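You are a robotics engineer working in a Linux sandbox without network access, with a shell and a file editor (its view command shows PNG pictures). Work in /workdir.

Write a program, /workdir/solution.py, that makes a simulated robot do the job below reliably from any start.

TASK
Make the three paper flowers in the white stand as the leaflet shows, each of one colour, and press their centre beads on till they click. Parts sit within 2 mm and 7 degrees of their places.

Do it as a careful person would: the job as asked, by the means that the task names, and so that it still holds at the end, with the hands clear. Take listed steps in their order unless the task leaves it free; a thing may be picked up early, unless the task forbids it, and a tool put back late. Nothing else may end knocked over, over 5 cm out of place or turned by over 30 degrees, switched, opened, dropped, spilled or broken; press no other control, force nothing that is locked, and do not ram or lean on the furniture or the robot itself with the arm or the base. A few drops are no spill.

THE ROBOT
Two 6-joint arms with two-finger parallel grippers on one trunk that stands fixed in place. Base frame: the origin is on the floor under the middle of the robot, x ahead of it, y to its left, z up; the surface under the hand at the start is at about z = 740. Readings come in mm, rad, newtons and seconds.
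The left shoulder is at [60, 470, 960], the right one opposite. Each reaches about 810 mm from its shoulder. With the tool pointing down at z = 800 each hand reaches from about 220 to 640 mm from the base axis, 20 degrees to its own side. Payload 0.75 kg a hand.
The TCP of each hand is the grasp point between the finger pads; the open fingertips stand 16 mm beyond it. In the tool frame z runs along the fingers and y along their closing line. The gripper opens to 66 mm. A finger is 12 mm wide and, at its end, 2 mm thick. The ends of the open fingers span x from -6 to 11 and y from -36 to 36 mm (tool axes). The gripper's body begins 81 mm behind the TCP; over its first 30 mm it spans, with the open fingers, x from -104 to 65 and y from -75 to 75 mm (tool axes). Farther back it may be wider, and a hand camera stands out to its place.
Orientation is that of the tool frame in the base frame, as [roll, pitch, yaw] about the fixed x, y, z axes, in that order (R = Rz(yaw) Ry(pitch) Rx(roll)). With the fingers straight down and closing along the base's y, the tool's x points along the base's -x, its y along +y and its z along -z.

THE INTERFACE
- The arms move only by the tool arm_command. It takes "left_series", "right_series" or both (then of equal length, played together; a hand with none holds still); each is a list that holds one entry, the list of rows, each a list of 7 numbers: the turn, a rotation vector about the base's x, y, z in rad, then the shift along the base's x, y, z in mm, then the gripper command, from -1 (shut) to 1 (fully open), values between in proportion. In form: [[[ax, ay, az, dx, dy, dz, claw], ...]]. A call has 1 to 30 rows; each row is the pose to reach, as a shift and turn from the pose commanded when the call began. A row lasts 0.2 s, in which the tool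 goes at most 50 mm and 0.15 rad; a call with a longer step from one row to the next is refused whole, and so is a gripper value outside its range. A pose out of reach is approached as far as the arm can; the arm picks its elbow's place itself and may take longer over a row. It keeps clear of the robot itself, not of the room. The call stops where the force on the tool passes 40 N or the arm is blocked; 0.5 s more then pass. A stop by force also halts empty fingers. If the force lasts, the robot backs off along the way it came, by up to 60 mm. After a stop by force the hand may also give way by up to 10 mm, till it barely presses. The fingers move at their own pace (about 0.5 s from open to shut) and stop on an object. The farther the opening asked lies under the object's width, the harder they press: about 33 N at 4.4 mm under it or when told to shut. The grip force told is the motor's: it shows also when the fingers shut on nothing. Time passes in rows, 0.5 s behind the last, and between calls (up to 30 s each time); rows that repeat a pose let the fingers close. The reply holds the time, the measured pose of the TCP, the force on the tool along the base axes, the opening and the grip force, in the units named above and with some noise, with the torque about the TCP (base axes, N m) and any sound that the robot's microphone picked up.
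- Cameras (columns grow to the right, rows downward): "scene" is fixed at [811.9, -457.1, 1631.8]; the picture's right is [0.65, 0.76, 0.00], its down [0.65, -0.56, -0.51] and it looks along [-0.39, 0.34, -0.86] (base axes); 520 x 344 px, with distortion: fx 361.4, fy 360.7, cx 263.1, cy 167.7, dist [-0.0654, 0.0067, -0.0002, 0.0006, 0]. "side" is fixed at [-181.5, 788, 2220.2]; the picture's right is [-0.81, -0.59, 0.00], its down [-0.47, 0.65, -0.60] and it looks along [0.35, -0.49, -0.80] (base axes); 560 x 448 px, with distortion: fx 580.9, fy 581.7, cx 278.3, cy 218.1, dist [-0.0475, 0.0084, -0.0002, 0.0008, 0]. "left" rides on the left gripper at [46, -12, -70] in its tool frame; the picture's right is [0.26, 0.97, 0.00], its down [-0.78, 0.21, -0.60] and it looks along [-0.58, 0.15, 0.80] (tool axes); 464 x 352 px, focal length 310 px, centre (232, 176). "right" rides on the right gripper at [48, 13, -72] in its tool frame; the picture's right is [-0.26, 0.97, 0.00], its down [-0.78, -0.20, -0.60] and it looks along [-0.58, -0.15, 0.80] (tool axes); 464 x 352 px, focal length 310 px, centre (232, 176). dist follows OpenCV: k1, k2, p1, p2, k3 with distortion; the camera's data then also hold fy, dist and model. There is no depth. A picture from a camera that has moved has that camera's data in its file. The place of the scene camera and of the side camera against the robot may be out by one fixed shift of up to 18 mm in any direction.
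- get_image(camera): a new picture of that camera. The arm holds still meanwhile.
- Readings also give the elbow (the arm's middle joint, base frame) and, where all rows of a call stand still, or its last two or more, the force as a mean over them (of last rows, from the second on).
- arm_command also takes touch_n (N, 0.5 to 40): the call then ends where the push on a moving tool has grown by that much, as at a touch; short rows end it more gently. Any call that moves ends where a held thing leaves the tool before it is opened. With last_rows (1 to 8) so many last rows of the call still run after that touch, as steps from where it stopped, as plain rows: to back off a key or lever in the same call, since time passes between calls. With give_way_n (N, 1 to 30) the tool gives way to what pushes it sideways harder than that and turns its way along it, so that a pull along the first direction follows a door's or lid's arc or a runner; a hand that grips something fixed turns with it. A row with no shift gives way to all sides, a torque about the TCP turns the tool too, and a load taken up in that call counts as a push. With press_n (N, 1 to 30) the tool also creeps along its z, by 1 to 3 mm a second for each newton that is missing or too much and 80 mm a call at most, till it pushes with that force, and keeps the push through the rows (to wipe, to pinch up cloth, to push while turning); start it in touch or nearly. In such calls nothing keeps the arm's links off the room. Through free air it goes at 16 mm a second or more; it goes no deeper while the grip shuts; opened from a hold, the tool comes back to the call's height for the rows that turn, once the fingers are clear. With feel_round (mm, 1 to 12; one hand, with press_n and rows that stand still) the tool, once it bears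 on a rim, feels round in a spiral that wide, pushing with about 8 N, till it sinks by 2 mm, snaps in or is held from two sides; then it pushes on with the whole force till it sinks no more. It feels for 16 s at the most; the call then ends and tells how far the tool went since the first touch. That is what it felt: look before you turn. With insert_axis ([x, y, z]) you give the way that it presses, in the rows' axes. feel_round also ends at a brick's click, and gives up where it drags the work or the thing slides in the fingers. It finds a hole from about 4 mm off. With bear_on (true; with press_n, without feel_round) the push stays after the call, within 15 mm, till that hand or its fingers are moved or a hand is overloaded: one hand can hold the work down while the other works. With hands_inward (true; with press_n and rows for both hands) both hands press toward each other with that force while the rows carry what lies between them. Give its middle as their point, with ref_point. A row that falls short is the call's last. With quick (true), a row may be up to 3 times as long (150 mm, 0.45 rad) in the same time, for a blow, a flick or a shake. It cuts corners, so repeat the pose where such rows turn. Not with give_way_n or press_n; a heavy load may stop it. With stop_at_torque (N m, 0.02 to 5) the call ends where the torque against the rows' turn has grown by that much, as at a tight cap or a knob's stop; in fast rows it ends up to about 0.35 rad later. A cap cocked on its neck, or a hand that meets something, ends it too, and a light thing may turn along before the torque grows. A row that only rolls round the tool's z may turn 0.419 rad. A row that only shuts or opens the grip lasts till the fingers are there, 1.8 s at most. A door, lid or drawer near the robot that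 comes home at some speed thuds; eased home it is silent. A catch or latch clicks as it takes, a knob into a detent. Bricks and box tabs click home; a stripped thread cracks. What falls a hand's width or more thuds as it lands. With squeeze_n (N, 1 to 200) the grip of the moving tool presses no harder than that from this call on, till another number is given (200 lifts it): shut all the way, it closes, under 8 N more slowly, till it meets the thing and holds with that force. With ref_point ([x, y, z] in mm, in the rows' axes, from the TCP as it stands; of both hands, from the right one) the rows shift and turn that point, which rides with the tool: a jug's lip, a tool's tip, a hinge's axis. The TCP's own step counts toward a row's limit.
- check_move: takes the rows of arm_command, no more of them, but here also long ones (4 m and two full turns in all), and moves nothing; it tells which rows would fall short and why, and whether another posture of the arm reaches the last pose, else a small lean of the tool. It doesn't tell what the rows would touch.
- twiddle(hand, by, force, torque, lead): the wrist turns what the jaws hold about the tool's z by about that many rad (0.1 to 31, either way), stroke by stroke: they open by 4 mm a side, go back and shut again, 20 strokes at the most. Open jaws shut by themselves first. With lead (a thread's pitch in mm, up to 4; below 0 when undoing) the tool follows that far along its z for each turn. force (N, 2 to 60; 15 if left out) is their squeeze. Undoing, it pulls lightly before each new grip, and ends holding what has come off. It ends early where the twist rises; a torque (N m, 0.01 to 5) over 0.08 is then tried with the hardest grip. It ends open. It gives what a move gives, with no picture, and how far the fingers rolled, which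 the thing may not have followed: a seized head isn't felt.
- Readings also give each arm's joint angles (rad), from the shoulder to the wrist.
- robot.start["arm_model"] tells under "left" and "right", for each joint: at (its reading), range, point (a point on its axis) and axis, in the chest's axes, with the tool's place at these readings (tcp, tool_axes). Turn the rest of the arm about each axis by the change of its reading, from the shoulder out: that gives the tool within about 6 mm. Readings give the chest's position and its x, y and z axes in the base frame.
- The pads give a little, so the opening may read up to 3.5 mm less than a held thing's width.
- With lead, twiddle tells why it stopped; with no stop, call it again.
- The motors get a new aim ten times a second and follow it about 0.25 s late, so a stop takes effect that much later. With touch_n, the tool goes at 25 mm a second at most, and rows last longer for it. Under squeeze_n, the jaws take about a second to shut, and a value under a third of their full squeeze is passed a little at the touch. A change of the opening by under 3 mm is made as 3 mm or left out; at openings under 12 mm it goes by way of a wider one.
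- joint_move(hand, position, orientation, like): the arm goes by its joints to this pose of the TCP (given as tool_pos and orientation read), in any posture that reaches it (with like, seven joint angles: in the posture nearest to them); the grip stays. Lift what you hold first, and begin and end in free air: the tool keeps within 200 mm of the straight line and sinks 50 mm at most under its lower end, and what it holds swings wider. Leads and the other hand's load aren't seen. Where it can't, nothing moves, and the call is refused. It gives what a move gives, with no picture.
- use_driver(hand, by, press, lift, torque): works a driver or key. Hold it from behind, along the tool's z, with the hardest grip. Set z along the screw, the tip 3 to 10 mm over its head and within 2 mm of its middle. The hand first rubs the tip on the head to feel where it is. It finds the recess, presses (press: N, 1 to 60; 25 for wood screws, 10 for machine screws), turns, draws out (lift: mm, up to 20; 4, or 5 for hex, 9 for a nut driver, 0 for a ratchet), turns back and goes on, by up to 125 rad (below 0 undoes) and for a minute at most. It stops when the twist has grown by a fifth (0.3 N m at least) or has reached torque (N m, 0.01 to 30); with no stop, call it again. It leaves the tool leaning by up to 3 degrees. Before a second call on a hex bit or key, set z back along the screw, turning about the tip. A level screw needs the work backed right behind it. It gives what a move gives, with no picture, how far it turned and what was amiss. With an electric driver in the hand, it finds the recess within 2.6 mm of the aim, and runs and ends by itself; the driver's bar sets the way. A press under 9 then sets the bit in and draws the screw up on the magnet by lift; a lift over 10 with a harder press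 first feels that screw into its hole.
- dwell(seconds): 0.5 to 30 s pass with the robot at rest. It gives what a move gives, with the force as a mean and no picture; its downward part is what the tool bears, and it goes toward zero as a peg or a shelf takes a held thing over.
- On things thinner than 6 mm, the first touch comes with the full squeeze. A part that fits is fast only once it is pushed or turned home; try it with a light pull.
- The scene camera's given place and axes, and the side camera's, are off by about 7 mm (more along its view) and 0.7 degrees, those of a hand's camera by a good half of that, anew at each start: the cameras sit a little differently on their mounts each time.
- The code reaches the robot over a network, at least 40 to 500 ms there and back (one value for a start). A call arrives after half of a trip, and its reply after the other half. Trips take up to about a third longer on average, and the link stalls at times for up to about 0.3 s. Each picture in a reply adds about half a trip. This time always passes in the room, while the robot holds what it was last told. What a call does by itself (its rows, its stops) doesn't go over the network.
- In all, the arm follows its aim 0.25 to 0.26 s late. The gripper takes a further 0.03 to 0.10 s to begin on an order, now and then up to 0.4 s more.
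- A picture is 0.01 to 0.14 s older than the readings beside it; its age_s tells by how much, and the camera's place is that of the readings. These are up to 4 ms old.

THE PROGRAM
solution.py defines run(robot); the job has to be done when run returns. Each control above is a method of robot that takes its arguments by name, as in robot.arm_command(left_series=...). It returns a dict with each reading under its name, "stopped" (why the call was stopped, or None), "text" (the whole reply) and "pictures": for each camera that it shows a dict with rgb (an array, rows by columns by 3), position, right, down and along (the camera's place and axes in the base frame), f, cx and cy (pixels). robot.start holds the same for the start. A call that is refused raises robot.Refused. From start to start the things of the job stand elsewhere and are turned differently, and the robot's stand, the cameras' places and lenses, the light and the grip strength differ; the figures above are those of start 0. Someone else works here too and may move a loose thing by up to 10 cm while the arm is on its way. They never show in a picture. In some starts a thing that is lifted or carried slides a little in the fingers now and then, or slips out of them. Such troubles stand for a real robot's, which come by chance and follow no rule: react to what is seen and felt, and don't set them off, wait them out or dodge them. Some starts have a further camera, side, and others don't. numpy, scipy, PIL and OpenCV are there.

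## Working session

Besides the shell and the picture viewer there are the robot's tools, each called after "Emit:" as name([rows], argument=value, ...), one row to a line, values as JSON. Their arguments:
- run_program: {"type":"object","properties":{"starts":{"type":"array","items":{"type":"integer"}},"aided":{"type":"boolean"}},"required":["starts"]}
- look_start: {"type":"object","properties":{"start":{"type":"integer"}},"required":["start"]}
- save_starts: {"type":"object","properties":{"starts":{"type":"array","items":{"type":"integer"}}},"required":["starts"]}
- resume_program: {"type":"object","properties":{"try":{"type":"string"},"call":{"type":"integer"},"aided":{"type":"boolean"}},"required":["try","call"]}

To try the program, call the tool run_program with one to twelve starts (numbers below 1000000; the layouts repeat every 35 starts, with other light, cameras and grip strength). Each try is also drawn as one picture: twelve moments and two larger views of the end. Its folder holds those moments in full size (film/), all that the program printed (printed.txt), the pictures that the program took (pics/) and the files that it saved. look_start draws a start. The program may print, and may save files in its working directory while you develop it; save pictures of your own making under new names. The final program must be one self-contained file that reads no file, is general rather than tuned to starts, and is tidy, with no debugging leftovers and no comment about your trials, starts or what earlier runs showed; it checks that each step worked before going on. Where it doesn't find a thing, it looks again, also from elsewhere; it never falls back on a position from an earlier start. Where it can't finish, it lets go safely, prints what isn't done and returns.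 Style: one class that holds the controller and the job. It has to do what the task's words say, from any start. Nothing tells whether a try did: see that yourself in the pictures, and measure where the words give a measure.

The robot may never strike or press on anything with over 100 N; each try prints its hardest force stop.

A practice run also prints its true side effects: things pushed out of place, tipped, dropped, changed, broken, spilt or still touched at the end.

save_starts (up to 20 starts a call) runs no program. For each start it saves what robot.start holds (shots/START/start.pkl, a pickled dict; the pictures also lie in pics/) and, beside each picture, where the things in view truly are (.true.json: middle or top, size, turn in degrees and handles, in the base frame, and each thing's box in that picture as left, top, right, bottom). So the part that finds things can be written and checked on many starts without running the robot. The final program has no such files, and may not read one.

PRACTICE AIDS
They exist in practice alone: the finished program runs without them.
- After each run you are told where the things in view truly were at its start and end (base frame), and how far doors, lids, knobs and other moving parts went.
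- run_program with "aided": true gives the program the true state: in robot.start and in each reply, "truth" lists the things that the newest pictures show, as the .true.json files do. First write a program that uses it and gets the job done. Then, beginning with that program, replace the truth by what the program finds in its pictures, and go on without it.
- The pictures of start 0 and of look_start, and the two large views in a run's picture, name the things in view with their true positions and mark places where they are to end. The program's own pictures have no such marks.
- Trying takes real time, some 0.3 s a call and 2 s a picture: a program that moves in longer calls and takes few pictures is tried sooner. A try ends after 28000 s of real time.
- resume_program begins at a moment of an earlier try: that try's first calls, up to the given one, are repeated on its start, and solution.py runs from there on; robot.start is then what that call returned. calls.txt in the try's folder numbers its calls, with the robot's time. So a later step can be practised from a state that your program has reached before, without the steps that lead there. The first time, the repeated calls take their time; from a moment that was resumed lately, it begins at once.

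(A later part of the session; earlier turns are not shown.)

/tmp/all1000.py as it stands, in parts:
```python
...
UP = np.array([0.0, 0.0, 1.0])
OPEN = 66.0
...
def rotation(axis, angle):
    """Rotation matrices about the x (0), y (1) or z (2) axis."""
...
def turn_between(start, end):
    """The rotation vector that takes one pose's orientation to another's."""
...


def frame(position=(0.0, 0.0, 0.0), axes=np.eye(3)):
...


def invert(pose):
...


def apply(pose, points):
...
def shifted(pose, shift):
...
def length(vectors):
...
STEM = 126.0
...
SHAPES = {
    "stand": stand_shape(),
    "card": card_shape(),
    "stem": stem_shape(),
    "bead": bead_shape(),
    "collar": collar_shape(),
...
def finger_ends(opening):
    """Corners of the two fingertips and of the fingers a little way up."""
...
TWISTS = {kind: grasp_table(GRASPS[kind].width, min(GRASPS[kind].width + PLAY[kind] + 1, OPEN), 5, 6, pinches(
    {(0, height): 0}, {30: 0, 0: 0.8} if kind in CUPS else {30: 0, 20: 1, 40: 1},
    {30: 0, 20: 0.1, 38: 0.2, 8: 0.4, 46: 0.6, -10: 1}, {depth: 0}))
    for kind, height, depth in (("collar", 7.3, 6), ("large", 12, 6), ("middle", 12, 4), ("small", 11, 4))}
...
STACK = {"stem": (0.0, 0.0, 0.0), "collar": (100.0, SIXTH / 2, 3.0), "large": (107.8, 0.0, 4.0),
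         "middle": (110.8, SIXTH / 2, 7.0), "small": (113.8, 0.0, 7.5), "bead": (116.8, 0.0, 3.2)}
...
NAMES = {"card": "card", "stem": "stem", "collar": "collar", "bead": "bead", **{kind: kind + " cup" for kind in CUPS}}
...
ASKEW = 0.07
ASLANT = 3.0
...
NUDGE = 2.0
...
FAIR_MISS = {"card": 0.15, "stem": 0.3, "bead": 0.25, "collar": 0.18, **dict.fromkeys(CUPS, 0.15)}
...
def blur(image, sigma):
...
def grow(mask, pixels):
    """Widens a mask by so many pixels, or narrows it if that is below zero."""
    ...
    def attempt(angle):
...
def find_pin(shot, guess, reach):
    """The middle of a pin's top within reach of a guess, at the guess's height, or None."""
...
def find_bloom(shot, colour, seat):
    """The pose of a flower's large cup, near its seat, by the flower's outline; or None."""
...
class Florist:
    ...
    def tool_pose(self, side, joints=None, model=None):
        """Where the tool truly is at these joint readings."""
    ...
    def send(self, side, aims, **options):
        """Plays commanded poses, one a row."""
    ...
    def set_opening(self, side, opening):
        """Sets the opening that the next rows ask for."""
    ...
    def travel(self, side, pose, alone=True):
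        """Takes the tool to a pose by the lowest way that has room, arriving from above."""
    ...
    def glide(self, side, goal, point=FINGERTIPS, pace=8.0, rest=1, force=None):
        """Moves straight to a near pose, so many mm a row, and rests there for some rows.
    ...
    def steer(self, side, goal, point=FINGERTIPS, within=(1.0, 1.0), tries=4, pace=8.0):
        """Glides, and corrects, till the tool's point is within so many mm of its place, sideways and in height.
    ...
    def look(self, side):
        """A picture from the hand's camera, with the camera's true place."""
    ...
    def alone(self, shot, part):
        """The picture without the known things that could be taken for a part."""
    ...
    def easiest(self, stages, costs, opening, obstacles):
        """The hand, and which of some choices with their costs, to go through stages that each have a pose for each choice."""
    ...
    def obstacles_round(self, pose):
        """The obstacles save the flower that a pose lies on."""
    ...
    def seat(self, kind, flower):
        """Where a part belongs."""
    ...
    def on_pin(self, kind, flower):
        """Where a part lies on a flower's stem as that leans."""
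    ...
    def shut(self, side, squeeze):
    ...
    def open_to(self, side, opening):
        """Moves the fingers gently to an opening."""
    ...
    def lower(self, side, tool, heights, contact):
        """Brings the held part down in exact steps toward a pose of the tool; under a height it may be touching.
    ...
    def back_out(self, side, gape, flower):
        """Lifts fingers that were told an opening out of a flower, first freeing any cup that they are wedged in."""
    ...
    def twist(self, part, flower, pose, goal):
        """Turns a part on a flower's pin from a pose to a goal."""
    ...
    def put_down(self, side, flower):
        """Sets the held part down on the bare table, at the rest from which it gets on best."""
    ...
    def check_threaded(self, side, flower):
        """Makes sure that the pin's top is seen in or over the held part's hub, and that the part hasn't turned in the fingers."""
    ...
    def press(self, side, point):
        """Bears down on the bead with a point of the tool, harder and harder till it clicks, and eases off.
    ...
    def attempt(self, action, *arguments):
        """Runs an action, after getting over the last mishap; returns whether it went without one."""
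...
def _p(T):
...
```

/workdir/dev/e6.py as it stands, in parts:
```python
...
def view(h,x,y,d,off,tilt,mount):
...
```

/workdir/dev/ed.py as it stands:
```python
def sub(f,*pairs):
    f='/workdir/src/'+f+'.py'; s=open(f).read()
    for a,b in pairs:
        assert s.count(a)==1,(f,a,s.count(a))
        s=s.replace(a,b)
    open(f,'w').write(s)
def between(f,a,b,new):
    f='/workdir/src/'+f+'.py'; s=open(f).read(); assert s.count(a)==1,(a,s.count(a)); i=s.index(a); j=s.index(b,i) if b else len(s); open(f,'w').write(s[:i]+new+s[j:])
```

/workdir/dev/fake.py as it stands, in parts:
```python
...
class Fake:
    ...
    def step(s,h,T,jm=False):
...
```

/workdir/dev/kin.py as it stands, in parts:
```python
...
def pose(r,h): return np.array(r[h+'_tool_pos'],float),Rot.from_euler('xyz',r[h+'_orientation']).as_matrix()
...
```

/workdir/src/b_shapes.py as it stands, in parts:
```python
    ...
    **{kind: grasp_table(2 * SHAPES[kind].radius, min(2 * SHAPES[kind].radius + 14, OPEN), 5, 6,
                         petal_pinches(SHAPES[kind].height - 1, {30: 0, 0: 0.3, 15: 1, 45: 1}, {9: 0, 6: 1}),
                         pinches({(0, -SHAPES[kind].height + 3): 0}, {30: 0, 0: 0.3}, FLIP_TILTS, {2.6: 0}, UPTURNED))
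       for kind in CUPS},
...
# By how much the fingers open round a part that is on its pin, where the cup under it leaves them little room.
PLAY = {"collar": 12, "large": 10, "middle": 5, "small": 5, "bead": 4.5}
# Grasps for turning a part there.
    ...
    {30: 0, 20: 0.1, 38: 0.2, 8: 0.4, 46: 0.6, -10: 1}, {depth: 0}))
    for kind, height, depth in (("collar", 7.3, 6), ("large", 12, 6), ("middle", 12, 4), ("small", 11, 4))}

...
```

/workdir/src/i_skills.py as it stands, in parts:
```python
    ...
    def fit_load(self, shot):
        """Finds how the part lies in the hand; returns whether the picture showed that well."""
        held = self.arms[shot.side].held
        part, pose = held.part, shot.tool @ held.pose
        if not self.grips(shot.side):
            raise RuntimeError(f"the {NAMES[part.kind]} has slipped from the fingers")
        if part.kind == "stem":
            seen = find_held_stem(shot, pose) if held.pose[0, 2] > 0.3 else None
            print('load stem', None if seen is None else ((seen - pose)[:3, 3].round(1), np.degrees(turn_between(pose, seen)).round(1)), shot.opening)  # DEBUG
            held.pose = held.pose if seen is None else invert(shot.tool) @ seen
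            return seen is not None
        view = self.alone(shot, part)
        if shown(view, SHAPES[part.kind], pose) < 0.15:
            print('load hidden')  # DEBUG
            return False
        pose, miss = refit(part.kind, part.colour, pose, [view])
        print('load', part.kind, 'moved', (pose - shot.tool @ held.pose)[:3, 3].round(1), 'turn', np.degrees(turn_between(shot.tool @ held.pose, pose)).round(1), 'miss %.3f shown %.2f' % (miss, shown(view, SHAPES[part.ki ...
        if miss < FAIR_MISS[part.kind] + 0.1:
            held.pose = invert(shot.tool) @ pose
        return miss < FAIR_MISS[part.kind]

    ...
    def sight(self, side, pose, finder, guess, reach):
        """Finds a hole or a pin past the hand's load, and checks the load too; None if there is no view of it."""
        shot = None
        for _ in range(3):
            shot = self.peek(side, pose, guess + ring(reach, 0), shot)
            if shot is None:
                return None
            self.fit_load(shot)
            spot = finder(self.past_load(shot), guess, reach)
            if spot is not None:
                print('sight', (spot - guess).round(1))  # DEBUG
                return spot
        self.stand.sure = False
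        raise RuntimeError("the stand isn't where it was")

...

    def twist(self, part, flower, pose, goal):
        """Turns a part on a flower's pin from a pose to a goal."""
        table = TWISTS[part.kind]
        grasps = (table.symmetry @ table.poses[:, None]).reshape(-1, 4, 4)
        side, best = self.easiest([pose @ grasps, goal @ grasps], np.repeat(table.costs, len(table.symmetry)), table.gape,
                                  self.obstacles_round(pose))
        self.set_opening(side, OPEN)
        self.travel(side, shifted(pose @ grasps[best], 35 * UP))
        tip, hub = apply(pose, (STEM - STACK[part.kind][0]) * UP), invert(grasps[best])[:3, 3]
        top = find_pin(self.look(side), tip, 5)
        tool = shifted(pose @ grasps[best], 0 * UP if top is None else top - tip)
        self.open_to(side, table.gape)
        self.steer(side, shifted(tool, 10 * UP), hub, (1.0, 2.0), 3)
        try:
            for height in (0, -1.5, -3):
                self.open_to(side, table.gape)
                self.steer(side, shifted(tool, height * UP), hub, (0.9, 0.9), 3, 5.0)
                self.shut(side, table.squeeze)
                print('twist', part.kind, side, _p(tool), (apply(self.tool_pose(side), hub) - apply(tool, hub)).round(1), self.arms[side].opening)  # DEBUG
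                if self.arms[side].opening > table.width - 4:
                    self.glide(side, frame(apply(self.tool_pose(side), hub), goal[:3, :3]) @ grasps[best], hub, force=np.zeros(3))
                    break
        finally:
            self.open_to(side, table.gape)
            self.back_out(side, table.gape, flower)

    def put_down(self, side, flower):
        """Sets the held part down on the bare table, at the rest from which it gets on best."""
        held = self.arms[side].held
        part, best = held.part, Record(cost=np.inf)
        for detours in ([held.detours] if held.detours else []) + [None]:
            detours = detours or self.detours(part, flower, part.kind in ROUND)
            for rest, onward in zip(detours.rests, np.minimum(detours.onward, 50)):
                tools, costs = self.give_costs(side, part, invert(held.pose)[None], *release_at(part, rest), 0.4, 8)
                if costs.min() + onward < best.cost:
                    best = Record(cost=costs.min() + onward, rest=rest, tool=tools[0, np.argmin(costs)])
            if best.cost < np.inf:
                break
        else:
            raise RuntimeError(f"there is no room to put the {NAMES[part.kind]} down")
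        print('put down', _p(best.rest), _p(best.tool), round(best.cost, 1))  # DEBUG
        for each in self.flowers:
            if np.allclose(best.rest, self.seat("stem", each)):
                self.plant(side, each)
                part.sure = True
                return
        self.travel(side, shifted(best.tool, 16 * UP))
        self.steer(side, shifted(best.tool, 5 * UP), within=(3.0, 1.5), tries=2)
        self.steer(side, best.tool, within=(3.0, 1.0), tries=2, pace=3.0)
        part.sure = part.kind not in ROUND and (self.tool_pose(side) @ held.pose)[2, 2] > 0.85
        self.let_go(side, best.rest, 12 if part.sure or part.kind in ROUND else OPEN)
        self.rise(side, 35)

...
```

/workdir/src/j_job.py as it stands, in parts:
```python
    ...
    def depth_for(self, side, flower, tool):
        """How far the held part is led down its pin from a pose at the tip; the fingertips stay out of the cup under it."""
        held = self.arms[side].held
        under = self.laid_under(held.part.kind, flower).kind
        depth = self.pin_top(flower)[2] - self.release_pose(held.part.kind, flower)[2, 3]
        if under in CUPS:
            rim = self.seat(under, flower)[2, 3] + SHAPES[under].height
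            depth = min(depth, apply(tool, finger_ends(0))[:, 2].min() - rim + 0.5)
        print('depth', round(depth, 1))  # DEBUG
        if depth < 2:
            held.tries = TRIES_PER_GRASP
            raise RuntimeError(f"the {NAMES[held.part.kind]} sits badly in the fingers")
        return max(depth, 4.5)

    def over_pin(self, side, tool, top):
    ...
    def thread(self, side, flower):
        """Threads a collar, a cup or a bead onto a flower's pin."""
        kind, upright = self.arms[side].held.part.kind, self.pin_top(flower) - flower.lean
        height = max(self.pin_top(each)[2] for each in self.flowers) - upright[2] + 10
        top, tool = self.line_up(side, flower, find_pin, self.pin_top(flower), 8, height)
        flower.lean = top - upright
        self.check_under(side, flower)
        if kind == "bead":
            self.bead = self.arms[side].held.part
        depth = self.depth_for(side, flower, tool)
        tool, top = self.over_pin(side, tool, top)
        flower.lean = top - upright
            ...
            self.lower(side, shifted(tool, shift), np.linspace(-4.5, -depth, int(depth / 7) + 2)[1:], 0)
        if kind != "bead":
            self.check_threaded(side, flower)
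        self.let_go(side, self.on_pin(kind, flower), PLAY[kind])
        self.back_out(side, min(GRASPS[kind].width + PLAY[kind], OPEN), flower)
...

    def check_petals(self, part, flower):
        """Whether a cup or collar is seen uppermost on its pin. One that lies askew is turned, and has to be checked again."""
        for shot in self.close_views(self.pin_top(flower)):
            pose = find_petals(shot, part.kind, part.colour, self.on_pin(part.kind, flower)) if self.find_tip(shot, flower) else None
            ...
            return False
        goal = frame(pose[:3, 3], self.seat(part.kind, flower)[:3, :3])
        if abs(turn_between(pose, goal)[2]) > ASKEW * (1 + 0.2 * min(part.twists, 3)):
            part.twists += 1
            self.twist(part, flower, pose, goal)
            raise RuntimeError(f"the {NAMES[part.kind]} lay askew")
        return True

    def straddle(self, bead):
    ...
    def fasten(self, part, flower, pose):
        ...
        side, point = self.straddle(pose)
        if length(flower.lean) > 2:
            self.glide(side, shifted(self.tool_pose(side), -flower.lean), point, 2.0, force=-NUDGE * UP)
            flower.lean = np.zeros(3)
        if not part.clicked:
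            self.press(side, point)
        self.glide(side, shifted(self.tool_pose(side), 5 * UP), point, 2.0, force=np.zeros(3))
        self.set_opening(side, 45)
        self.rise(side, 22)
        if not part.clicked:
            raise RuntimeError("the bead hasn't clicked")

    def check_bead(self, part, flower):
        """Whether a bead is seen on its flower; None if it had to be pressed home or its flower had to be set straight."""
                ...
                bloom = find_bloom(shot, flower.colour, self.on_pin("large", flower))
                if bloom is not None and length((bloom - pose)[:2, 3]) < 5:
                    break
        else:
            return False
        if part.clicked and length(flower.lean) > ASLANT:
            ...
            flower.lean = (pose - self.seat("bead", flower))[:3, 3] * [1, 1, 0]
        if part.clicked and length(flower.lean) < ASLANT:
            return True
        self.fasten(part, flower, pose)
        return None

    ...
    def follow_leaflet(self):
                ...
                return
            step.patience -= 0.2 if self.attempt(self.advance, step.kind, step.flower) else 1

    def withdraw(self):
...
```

```bash
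cd /workdir; cp -r src src_old11; cat > /tmp/e.py <<'EOF'
exec(open('/workdir/dev/ed.py').read())
sub('b_shapes',
 ("""{30: 0, 0: 0.3, 15: 1, 45: 1}, {9: 0, 6: 1}),""","""{30: 0, 0: 0.3, 15: 1, 45: 1},
                                       {9: 0, 6: 1} if kind == "large" else {6.5: 0, 5: 1.5}),"""),
 ('PLAY = {"collar": 12, "large": 10, "middle": 5, "small": 5, "bead": 4.5}','PLAY = {"collar": 12, "large": 10, "middle": 4, "small": 3.5, "bead": 4.5}'),
 ('("middle", 12, 4), ("small", 11, 4))}','("middle", 12, 3.5), ("small", 11, 3))}'))
sub('i_skills',
 ("""        view = self.alone(shot, part)
""","""        view = self.alone(shot, part)
        if part.kind == "bead":
            view.clear = view.clear & ~grow(blur(shot.image, 1.5).max(2) < 0.13, 1)
"""),
 ("""        if miss < FAIR_MISS[part.kind] + 0.1:
            held.pose""","""        if part.kind == "bead" and abs(apply(invert(shot.tool) @ pose, SHAPES["bead"].centre)[1]) > 1.3:
            return False
        if miss < FAIR_MISS[part.kind] + 0.1:
            held.pose"""))
between('i_skills','    def twist(self','    def put_down(self',
'''    def twist(self, kind, flower, pose, lift):
        """Turns a part on a flower's pin from a pose till it lies straight.

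        Lifted a little, it turns alone; pushed down, it takes the whole flower along.
        """
        table, goal = TWISTS[kind], frame(pose[:3, 3], self.seat(kind, flower)[:3, :3])
        grasps = (table.symmetry @ table.poses[:, None]).reshape(-1, 4, 4)
        side, best = self.easiest([pose @ grasps, goal @ grasps], np.repeat(table.costs, len(table.symmetry)), table.gape,
                                  self.obstacles_round(pose))
        self.set_opening(side, OPEN)
        self.travel(side, shifted(pose @ grasps[best], 35 * UP))
        tip, hub, shot = apply(pose, (STEM - STACK[kind][0]) * UP), invert(grasps[best])[:3, 3], self.look(side)
        top = find_pin(shot, tip, 5) if lift > 0 else find_bloom(shot, flower.colour, pose)
        shift = 0 * UP if top is None else top - tip if lift > 0 else (top - pose)[:3, 3] * [1, 1, 0]
        tool = shifted(pose @ grasps[best], shift)
        self.open_to(side, table.gape)
        self.steer(side, shifted(tool, 10 * UP), hub, (1.0, 2.0), 3)
        try:
            for height in (0, -1.5):
                self.steer(side, shifted(tool, height * UP), hub, (0.9, 0.9), 3, 5.0)
                self.shut(side, table.squeeze)
                print('twist', kind, side, _p(tool), (apply(self.tool_pose(side), hub) - apply(tool, hub)).round(1), self.arms[side].opening)  # DEBUG
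                if self.arms[side].opening > table.width - 4:
                    raised = shifted(self.tool_pose(side), lift * UP)
                    self.glide(side, raised, hub, 3.0, force=np.zeros(3))
                    self.glide(side, frame(apply(raised, hub), goal[:3, :3]) @ grasps[best], hub, force=np.zeros(3))
                    break
                self.open_to(side, table.gape)
        finally:
            self.open_to(side, table.gape)
            self.back_out(side, table.gape, flower)

''')
sub('j_job',
 ("""            depth = min(depth, apply(tool, finger_ends(0))[:, 2].min() - rim + 0.5)
        print('depth', round(depth, 1))  # DEBUG
        if depth < 2:""","""            depth = min(depth, apply(tool, finger_ends(0))[:, 2].min() - rim + (0.5 if under == "small" else -1.5))
        print('depth', round(depth, 1))  # DEBUG
        if depth < 2:"""),
 ("        return max(depth, 4.5)\n","        return max(depth, 4.5 if under == \"small\" else 3.5)\n"),
 ("""        if kind != "bead":
            self.check_threaded(side, flower)
""","""        for _ in range(3):
            if kind in ("middle", "small") and self.tool_pose(side)[2, 3] < tool[2, 3] - depth - 0.9:
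                self.lower(side, shifted(tool, shift), [-depth], 0)
        if kind != "bead":
            self.check_threaded(side, flower)
"""),
 ("""        goal = frame(pose[:3, 3], self.seat(part.kind, flower)[:3, :3])
        if abs(turn_between(pose, goal)[2]) > ASKEW * (1 + 0.2 * min(part.twists, 3)):
            part.twists += 1
            self.twist(part, flower, pose, goal)
            raise RuntimeError(f"the {NAMES[part.kind]} lay askew")
        return True
""","""        self.straighten(part, part.kind, flower, pose, 4.0)
        return True
"""),
 ("""    def check_petals(self, part, flower):
        \"\"\"Whether a cup or collar is seen uppermost on its pin. One that lies askew is turned, and has to be checked again.\"\"\"
""","""    def straighten(self, part, kind, flower, pose, lift):
        \"\"\"Turns the petals of a kind if they lie askew at a pose; the part that is being checked then needs another look.\"\"\"
        if abs(turn_between(pose, self.seat(kind, flower))[2]) > ASKEW * (1 + 0.2 * min(part.twists, 3)):
            part.twists += 1
            self.twist(kind, flower, pose, lift)
            raise RuntimeError(f"the {NAMES[kind]} lay askew")

    def check_petals(self, part, flower):
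        \"\"\"Whether a cup or collar is seen uppermost on its pin.\"\"\"
"""),
 ("""        if length(flower.lean) > 2:
            self.glide(side, shifted(self.tool_pose(side), -flower.lean), point, 2.0, force=-NUDGE * UP)
            flower.lean = np.zeros(3)
        if not part.clicked:
            self.press(side, point)
        self.glide(side, shifted(self.tool_pose(side), 5 * UP), point, 2.0, force=np.zeros(3))
        self.set_opening(side, 45)
""","""        try:
            if length(flower.lean) > 2:
                self.glide(side, shifted(self.tool_pose(side), -flower.lean), point, 2.0, force=-NUDGE * UP)
                flower.lean = np.zeros(3)
            if not part.clicked:
                self.press(side, point)
        finally:
            self.set_opening(side, 17)
            self.send(side, [self.arms[side].aim] * 3)
        self.glide(side, shifted(self.tool_pose(side), 5 * UP), point, 2.0, force=np.zeros(3))
        self.set_opening(side, 45)
"""),
 ("""        if part.clicked and length(flower.lean) < ASLANT:
            return True
""","""        if part.clicked and length(flower.lean) < ASLANT:
            self.straighten(part, "large", flower, self.on_pin("large", flower) @ spin, -0.7)
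            return True
"""),
 ("""                if bloom is not None and length((bloom - pose)[:2, 3]) < 5:
                    break
""","""                if bloom is not None and length((bloom - pose)[:2, 3]) < 5:
                    spin = frame(axes=rotation(2, turn_between(self.seat("large", flower), bloom)[2]))
                    break
"""),
 ("""            step.patience -= 0.2 if self.attempt(self.advance, step.kind, step.flower) else 1
""","""            began = self.reply["clock"]
            step.patience -= 0.2 if self.attempt(self.advance, step.kind, step.flower) else max(1, (self.reply["clock"] - began) / 30)
"""))
EOF
python3 /tmp/e.py; sed -i 's/p,miss=refit(.bead.,.brown.,pose,\[s\])/v=Record(**vars(s)); v.clear=s.clear\&~grow(blur(s.image,1.5).max(2)<float(sys.argv[1]),1)\n    if shown(v,shape,pose)<0.15: print("hidden",s.run,s.i,s.by); continue\n    p,miss=refit("bead","brown",pose,[v])/' dev/x8.py; python3 dev/x8.py 0.13
```

```text
0 start65 163 pick [ 0.4  0.1 -0. ] tilt 0 miss 0.22 y -0.2 14.1
1 start66 151 pick [ 0.3 -0.2  0. ] tilt 0 miss 0.15 y -0.4 14.1
2 start66 171 peek [ 2.6 -2.4  7.4] tilt 19 miss 0.01 y -0.5 14.2
3 start66 181 pick [ 0.2 -0.4  0. ] tilt 0 miss 0.17 y -0.4 13.9
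4 start67 219 pick [ 0.1 -0.1  3.1] tilt 9 miss 0.03 y -0.1 14.1
5 start71 204 pick [-0.1  0.4 -2.9] tilt 5 miss 0.02 y -0.3 13.8
6 start94 173 pick [-0.1  2.6  2.9] tilt 30 miss 0.26 y -0.4 14.1
7 start180 167 pick [ 0.2 -0.2 -0. ] tilt 0 miss 0.61 y -0.3 14.0
8 start182 186 pick [-4.1  3.5  6. ] tilt 30 miss 0.07 y 1.6 14.0
9 start183 159 pick [-0.3 -0.3 -0.5] tilt 7 miss 0.02 y 0.2 13.9
10 start184 213 pick [ 2.  -1.5  0.4] tilt 30 miss 0.06 y 0.5 14.2
11 start184 228 pick [0.2 4.  2.7] tilt 7 miss 0.01 y 0.1 13.9
12 start185 195 pick [0.7 0.5 2.8] tilt 3 miss 0.03 y -0.2 14.1
13 start187 173 pick [-0.5  0.1  3.6] tilt 6 miss 0.01 y 0.0 14.0
14 start187 191 pick [-0.3 -0.  -0. ] tilt 0 miss 0.24 y 0.2 14.0
15 start190 179 pick [ 2.  -1.1  0. ] tilt 0 miss 0.17 y 0.0 14.1
[-1.29 -0.75 -0.54 -0.24  0.36  0.72  2.41] [0.02 0.03 0.05 0.07]
```

View /workdir/view/a.png

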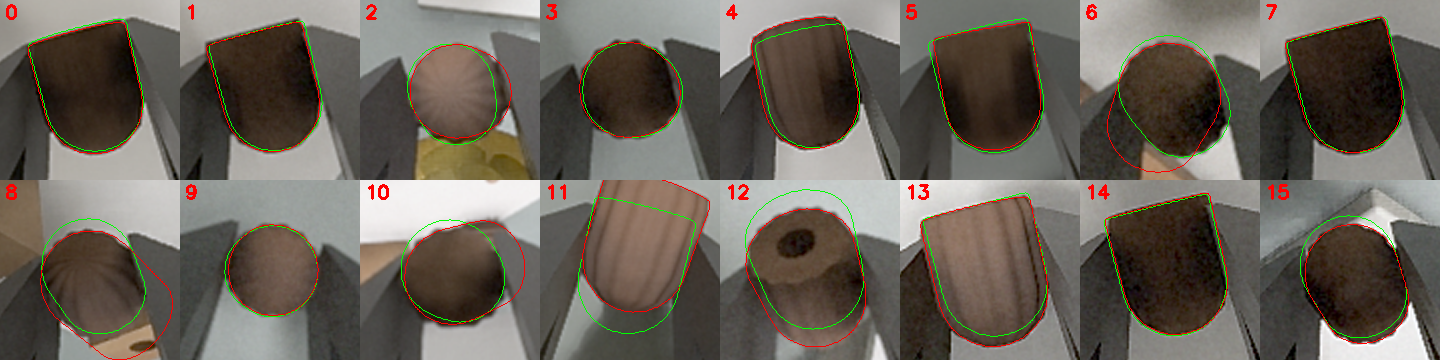

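```bash
cd /workdir; ls src; wc -l src/*.py; grep -n "def fit_load" -A75 src/i_skills.py
```

```text
a_geometry.py
b_shapes.py
c1_vision.py
c2_find.py
d_head.py
e_calib.py
f_move.py
g_stock.py
h_plan.py
i_skills.py
j_job.py
z_run.py
   214 src/a_geometry.py
   321 src/b_shapes.py
   222 src/c1_vision.py
   553 src/c2_find.py
    52 src/d_head.py
   148 src/e_calib.py
   229 src/f_move.py
   283 src/g_stock.py
   196 src/h_plan.py
   471 src/i_skills.py
   400 src/j_job.py
     4 src/z_run.py
  3093 total
110:    def fit_load(self, shot):
111-        """Finds how the part lies in the hand; returns whether the picture showed that well."""
112-        held = self.arms[shot.side].held
113-        part, pose = held.part, shot.tool @ held.pose
114-        if not self.grips(shot.side):
115-            raise RuntimeError(f"the {NAMES[part.kind]} has slipped from the fingers")
116-        if part.kind == "stem":
117-            seen = find_held_stem(shot, pose) if held.pose[0, 2] > 0.3 else None
118-            print('load stem', None if seen is None else ((seen - pose)[:3, 3].round(1), np.degrees(turn_between(pose, seen)).round(1)), shot.opening)  # DEBUG
119-            held.pose = held.pose if seen is None else invert(shot.tool) @ seen
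120-            return seen is not None
121-        view = self.alone(shot, part)
122-        if part.kind == "bead":
123-            view.clear = view.clear & ~grow(blur(shot.image, 1.5).max(2) < 0.13, 1)
124-        if shown(view, SHAPES[part.kind], pose) < 0.15:
125-            print('load hidden')  # DEBUG
126-            return False
127-        pose, miss = refit(part.kind, part.colour, pose, [view])
128-        print('load', part.kind, 'moved', (pose - shot.tool @ held.pose)[:3, 3].round(1), 'turn', np.degrees(turn_between(shot.tool @ held.pose, pose)).round(1), 'miss %.3f shown %.2f' % (miss, shown(view, SHAPES[part.kind], pose)), shot.opening)  # DEBUG
129-        if part.kind == "bead" and abs(apply(invert(shot.tool) @ pose, SHAPES["bead"].centre)[1]) > 1.3:
130-            return False
131-        if miss < FAIR_MISS[part.kind] + 0.1:
132-            held.pose = invert(shot.tool) @ pose
133-        return miss < FAIR_MISS[part.kind]
134-
135-    def peek(self, side, pose, points, other=None):
136-        """A picture of some points past the hand's load, from near a pose, with little behind the load that looks like it.
137-
138-        Given another picture, it is taken from a different direction than that one.
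139-        """
140-        arm = self.arms[side]
141-        beside = self.past_load(arm.shot).clear
142-        shifts = np.concatenate([ring(radius, lift, count=16) for radius in range(0, 121, 8) for lift in (0, 15, 35)])
143-        free = grow(np.pad(beside, 1), -9)[1:-1, 1:-1]
144-        shifts = shifts[sample(free, self.seen_from(side, shifted(pose, shifts), points)).all(-1)]
145-        poses, eye = shifted(pose, shifts), arm.model.mount[:3, 3]
146-        ways = unit(points.mean(0) - apply(poses, eye))
147-        costs = length(shifts) / 50 + 3 * length(ways[:, :2]) + 0.3 * strain(self.joints_for(side, poses), 1.0)
148-        for part in self.lookalikes(arm.held.part):
149-            pixels = self.seen_from(side, poses, as_balls(part.kind, part.pose)[:, :3])
150-            costs += np.minimum(0.15 * sample(grow(arm.shot.clear & ~beside, 6), pixels).sum(-1), 1.5)
151-        if other:
152-            costs -= 9 * np.minimum(length(ways - unit(points.mean(0) - other.pose[:3, 3])), 0.45)
153-        obstacles = self.obstacles()
154-        for k in np.argsort(costs)[:np.isfinite(costs).sum()]:
155-            if self.room(side, poses[k:k + 1], arm.opening, obstacles)[0] > 6:
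156-                self.travel(side, poses[k])
157-                return self.look(side)
158-        return None
159-
160-    def sight(self, side, pose, finder, guess, reach):
161-        """Finds a hole or a pin past the hand's load, and checks the load too; None if there is no view of it."""
162-        shot = None
163-        for _ in range(3):
164-            shot = self.peek(side, pose, guess + ring(reach, 0), shot)
165-            if shot is None:
166-                return None
167-            self.fit_load(shot)
168-            spot = finder(self.past_load(shot), guess, reach)
169-            if spot is not None:
170-                print('sight', (spot - guess).round(1))  # DEBUG
171-                return spot
172-        self.stand.sure = False
173-        raise RuntimeError("the stand isn't where it was")
174-
175-    def tool_for(self, side, kind, flower):
176-        """The tool's pose in the frame of the held part's place, chosen anew if the part has turned in the fingers."""
177-        held = self.arms[side].held
178-        goal = self.release_pose(kind, flower)
179-        tools, costs = self.give_costs(side, held.part, invert(held.pose)[None], goal, slack=1.0)
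180-        costs = costs[0] + 0.1 * length(self.joints_for(side, tools[0]) - self.arms[side].joints)
181-        if costs.min() == np.inf:
182-            held.tries = TRIES_PER_GRASP
183-            raise RuntimeError(f"the {NAMES[kind]} sits badly in the fingers")
184-        return shifted(tools[0, np.argmin(costs)], -goal[:3, 3])
185-
```

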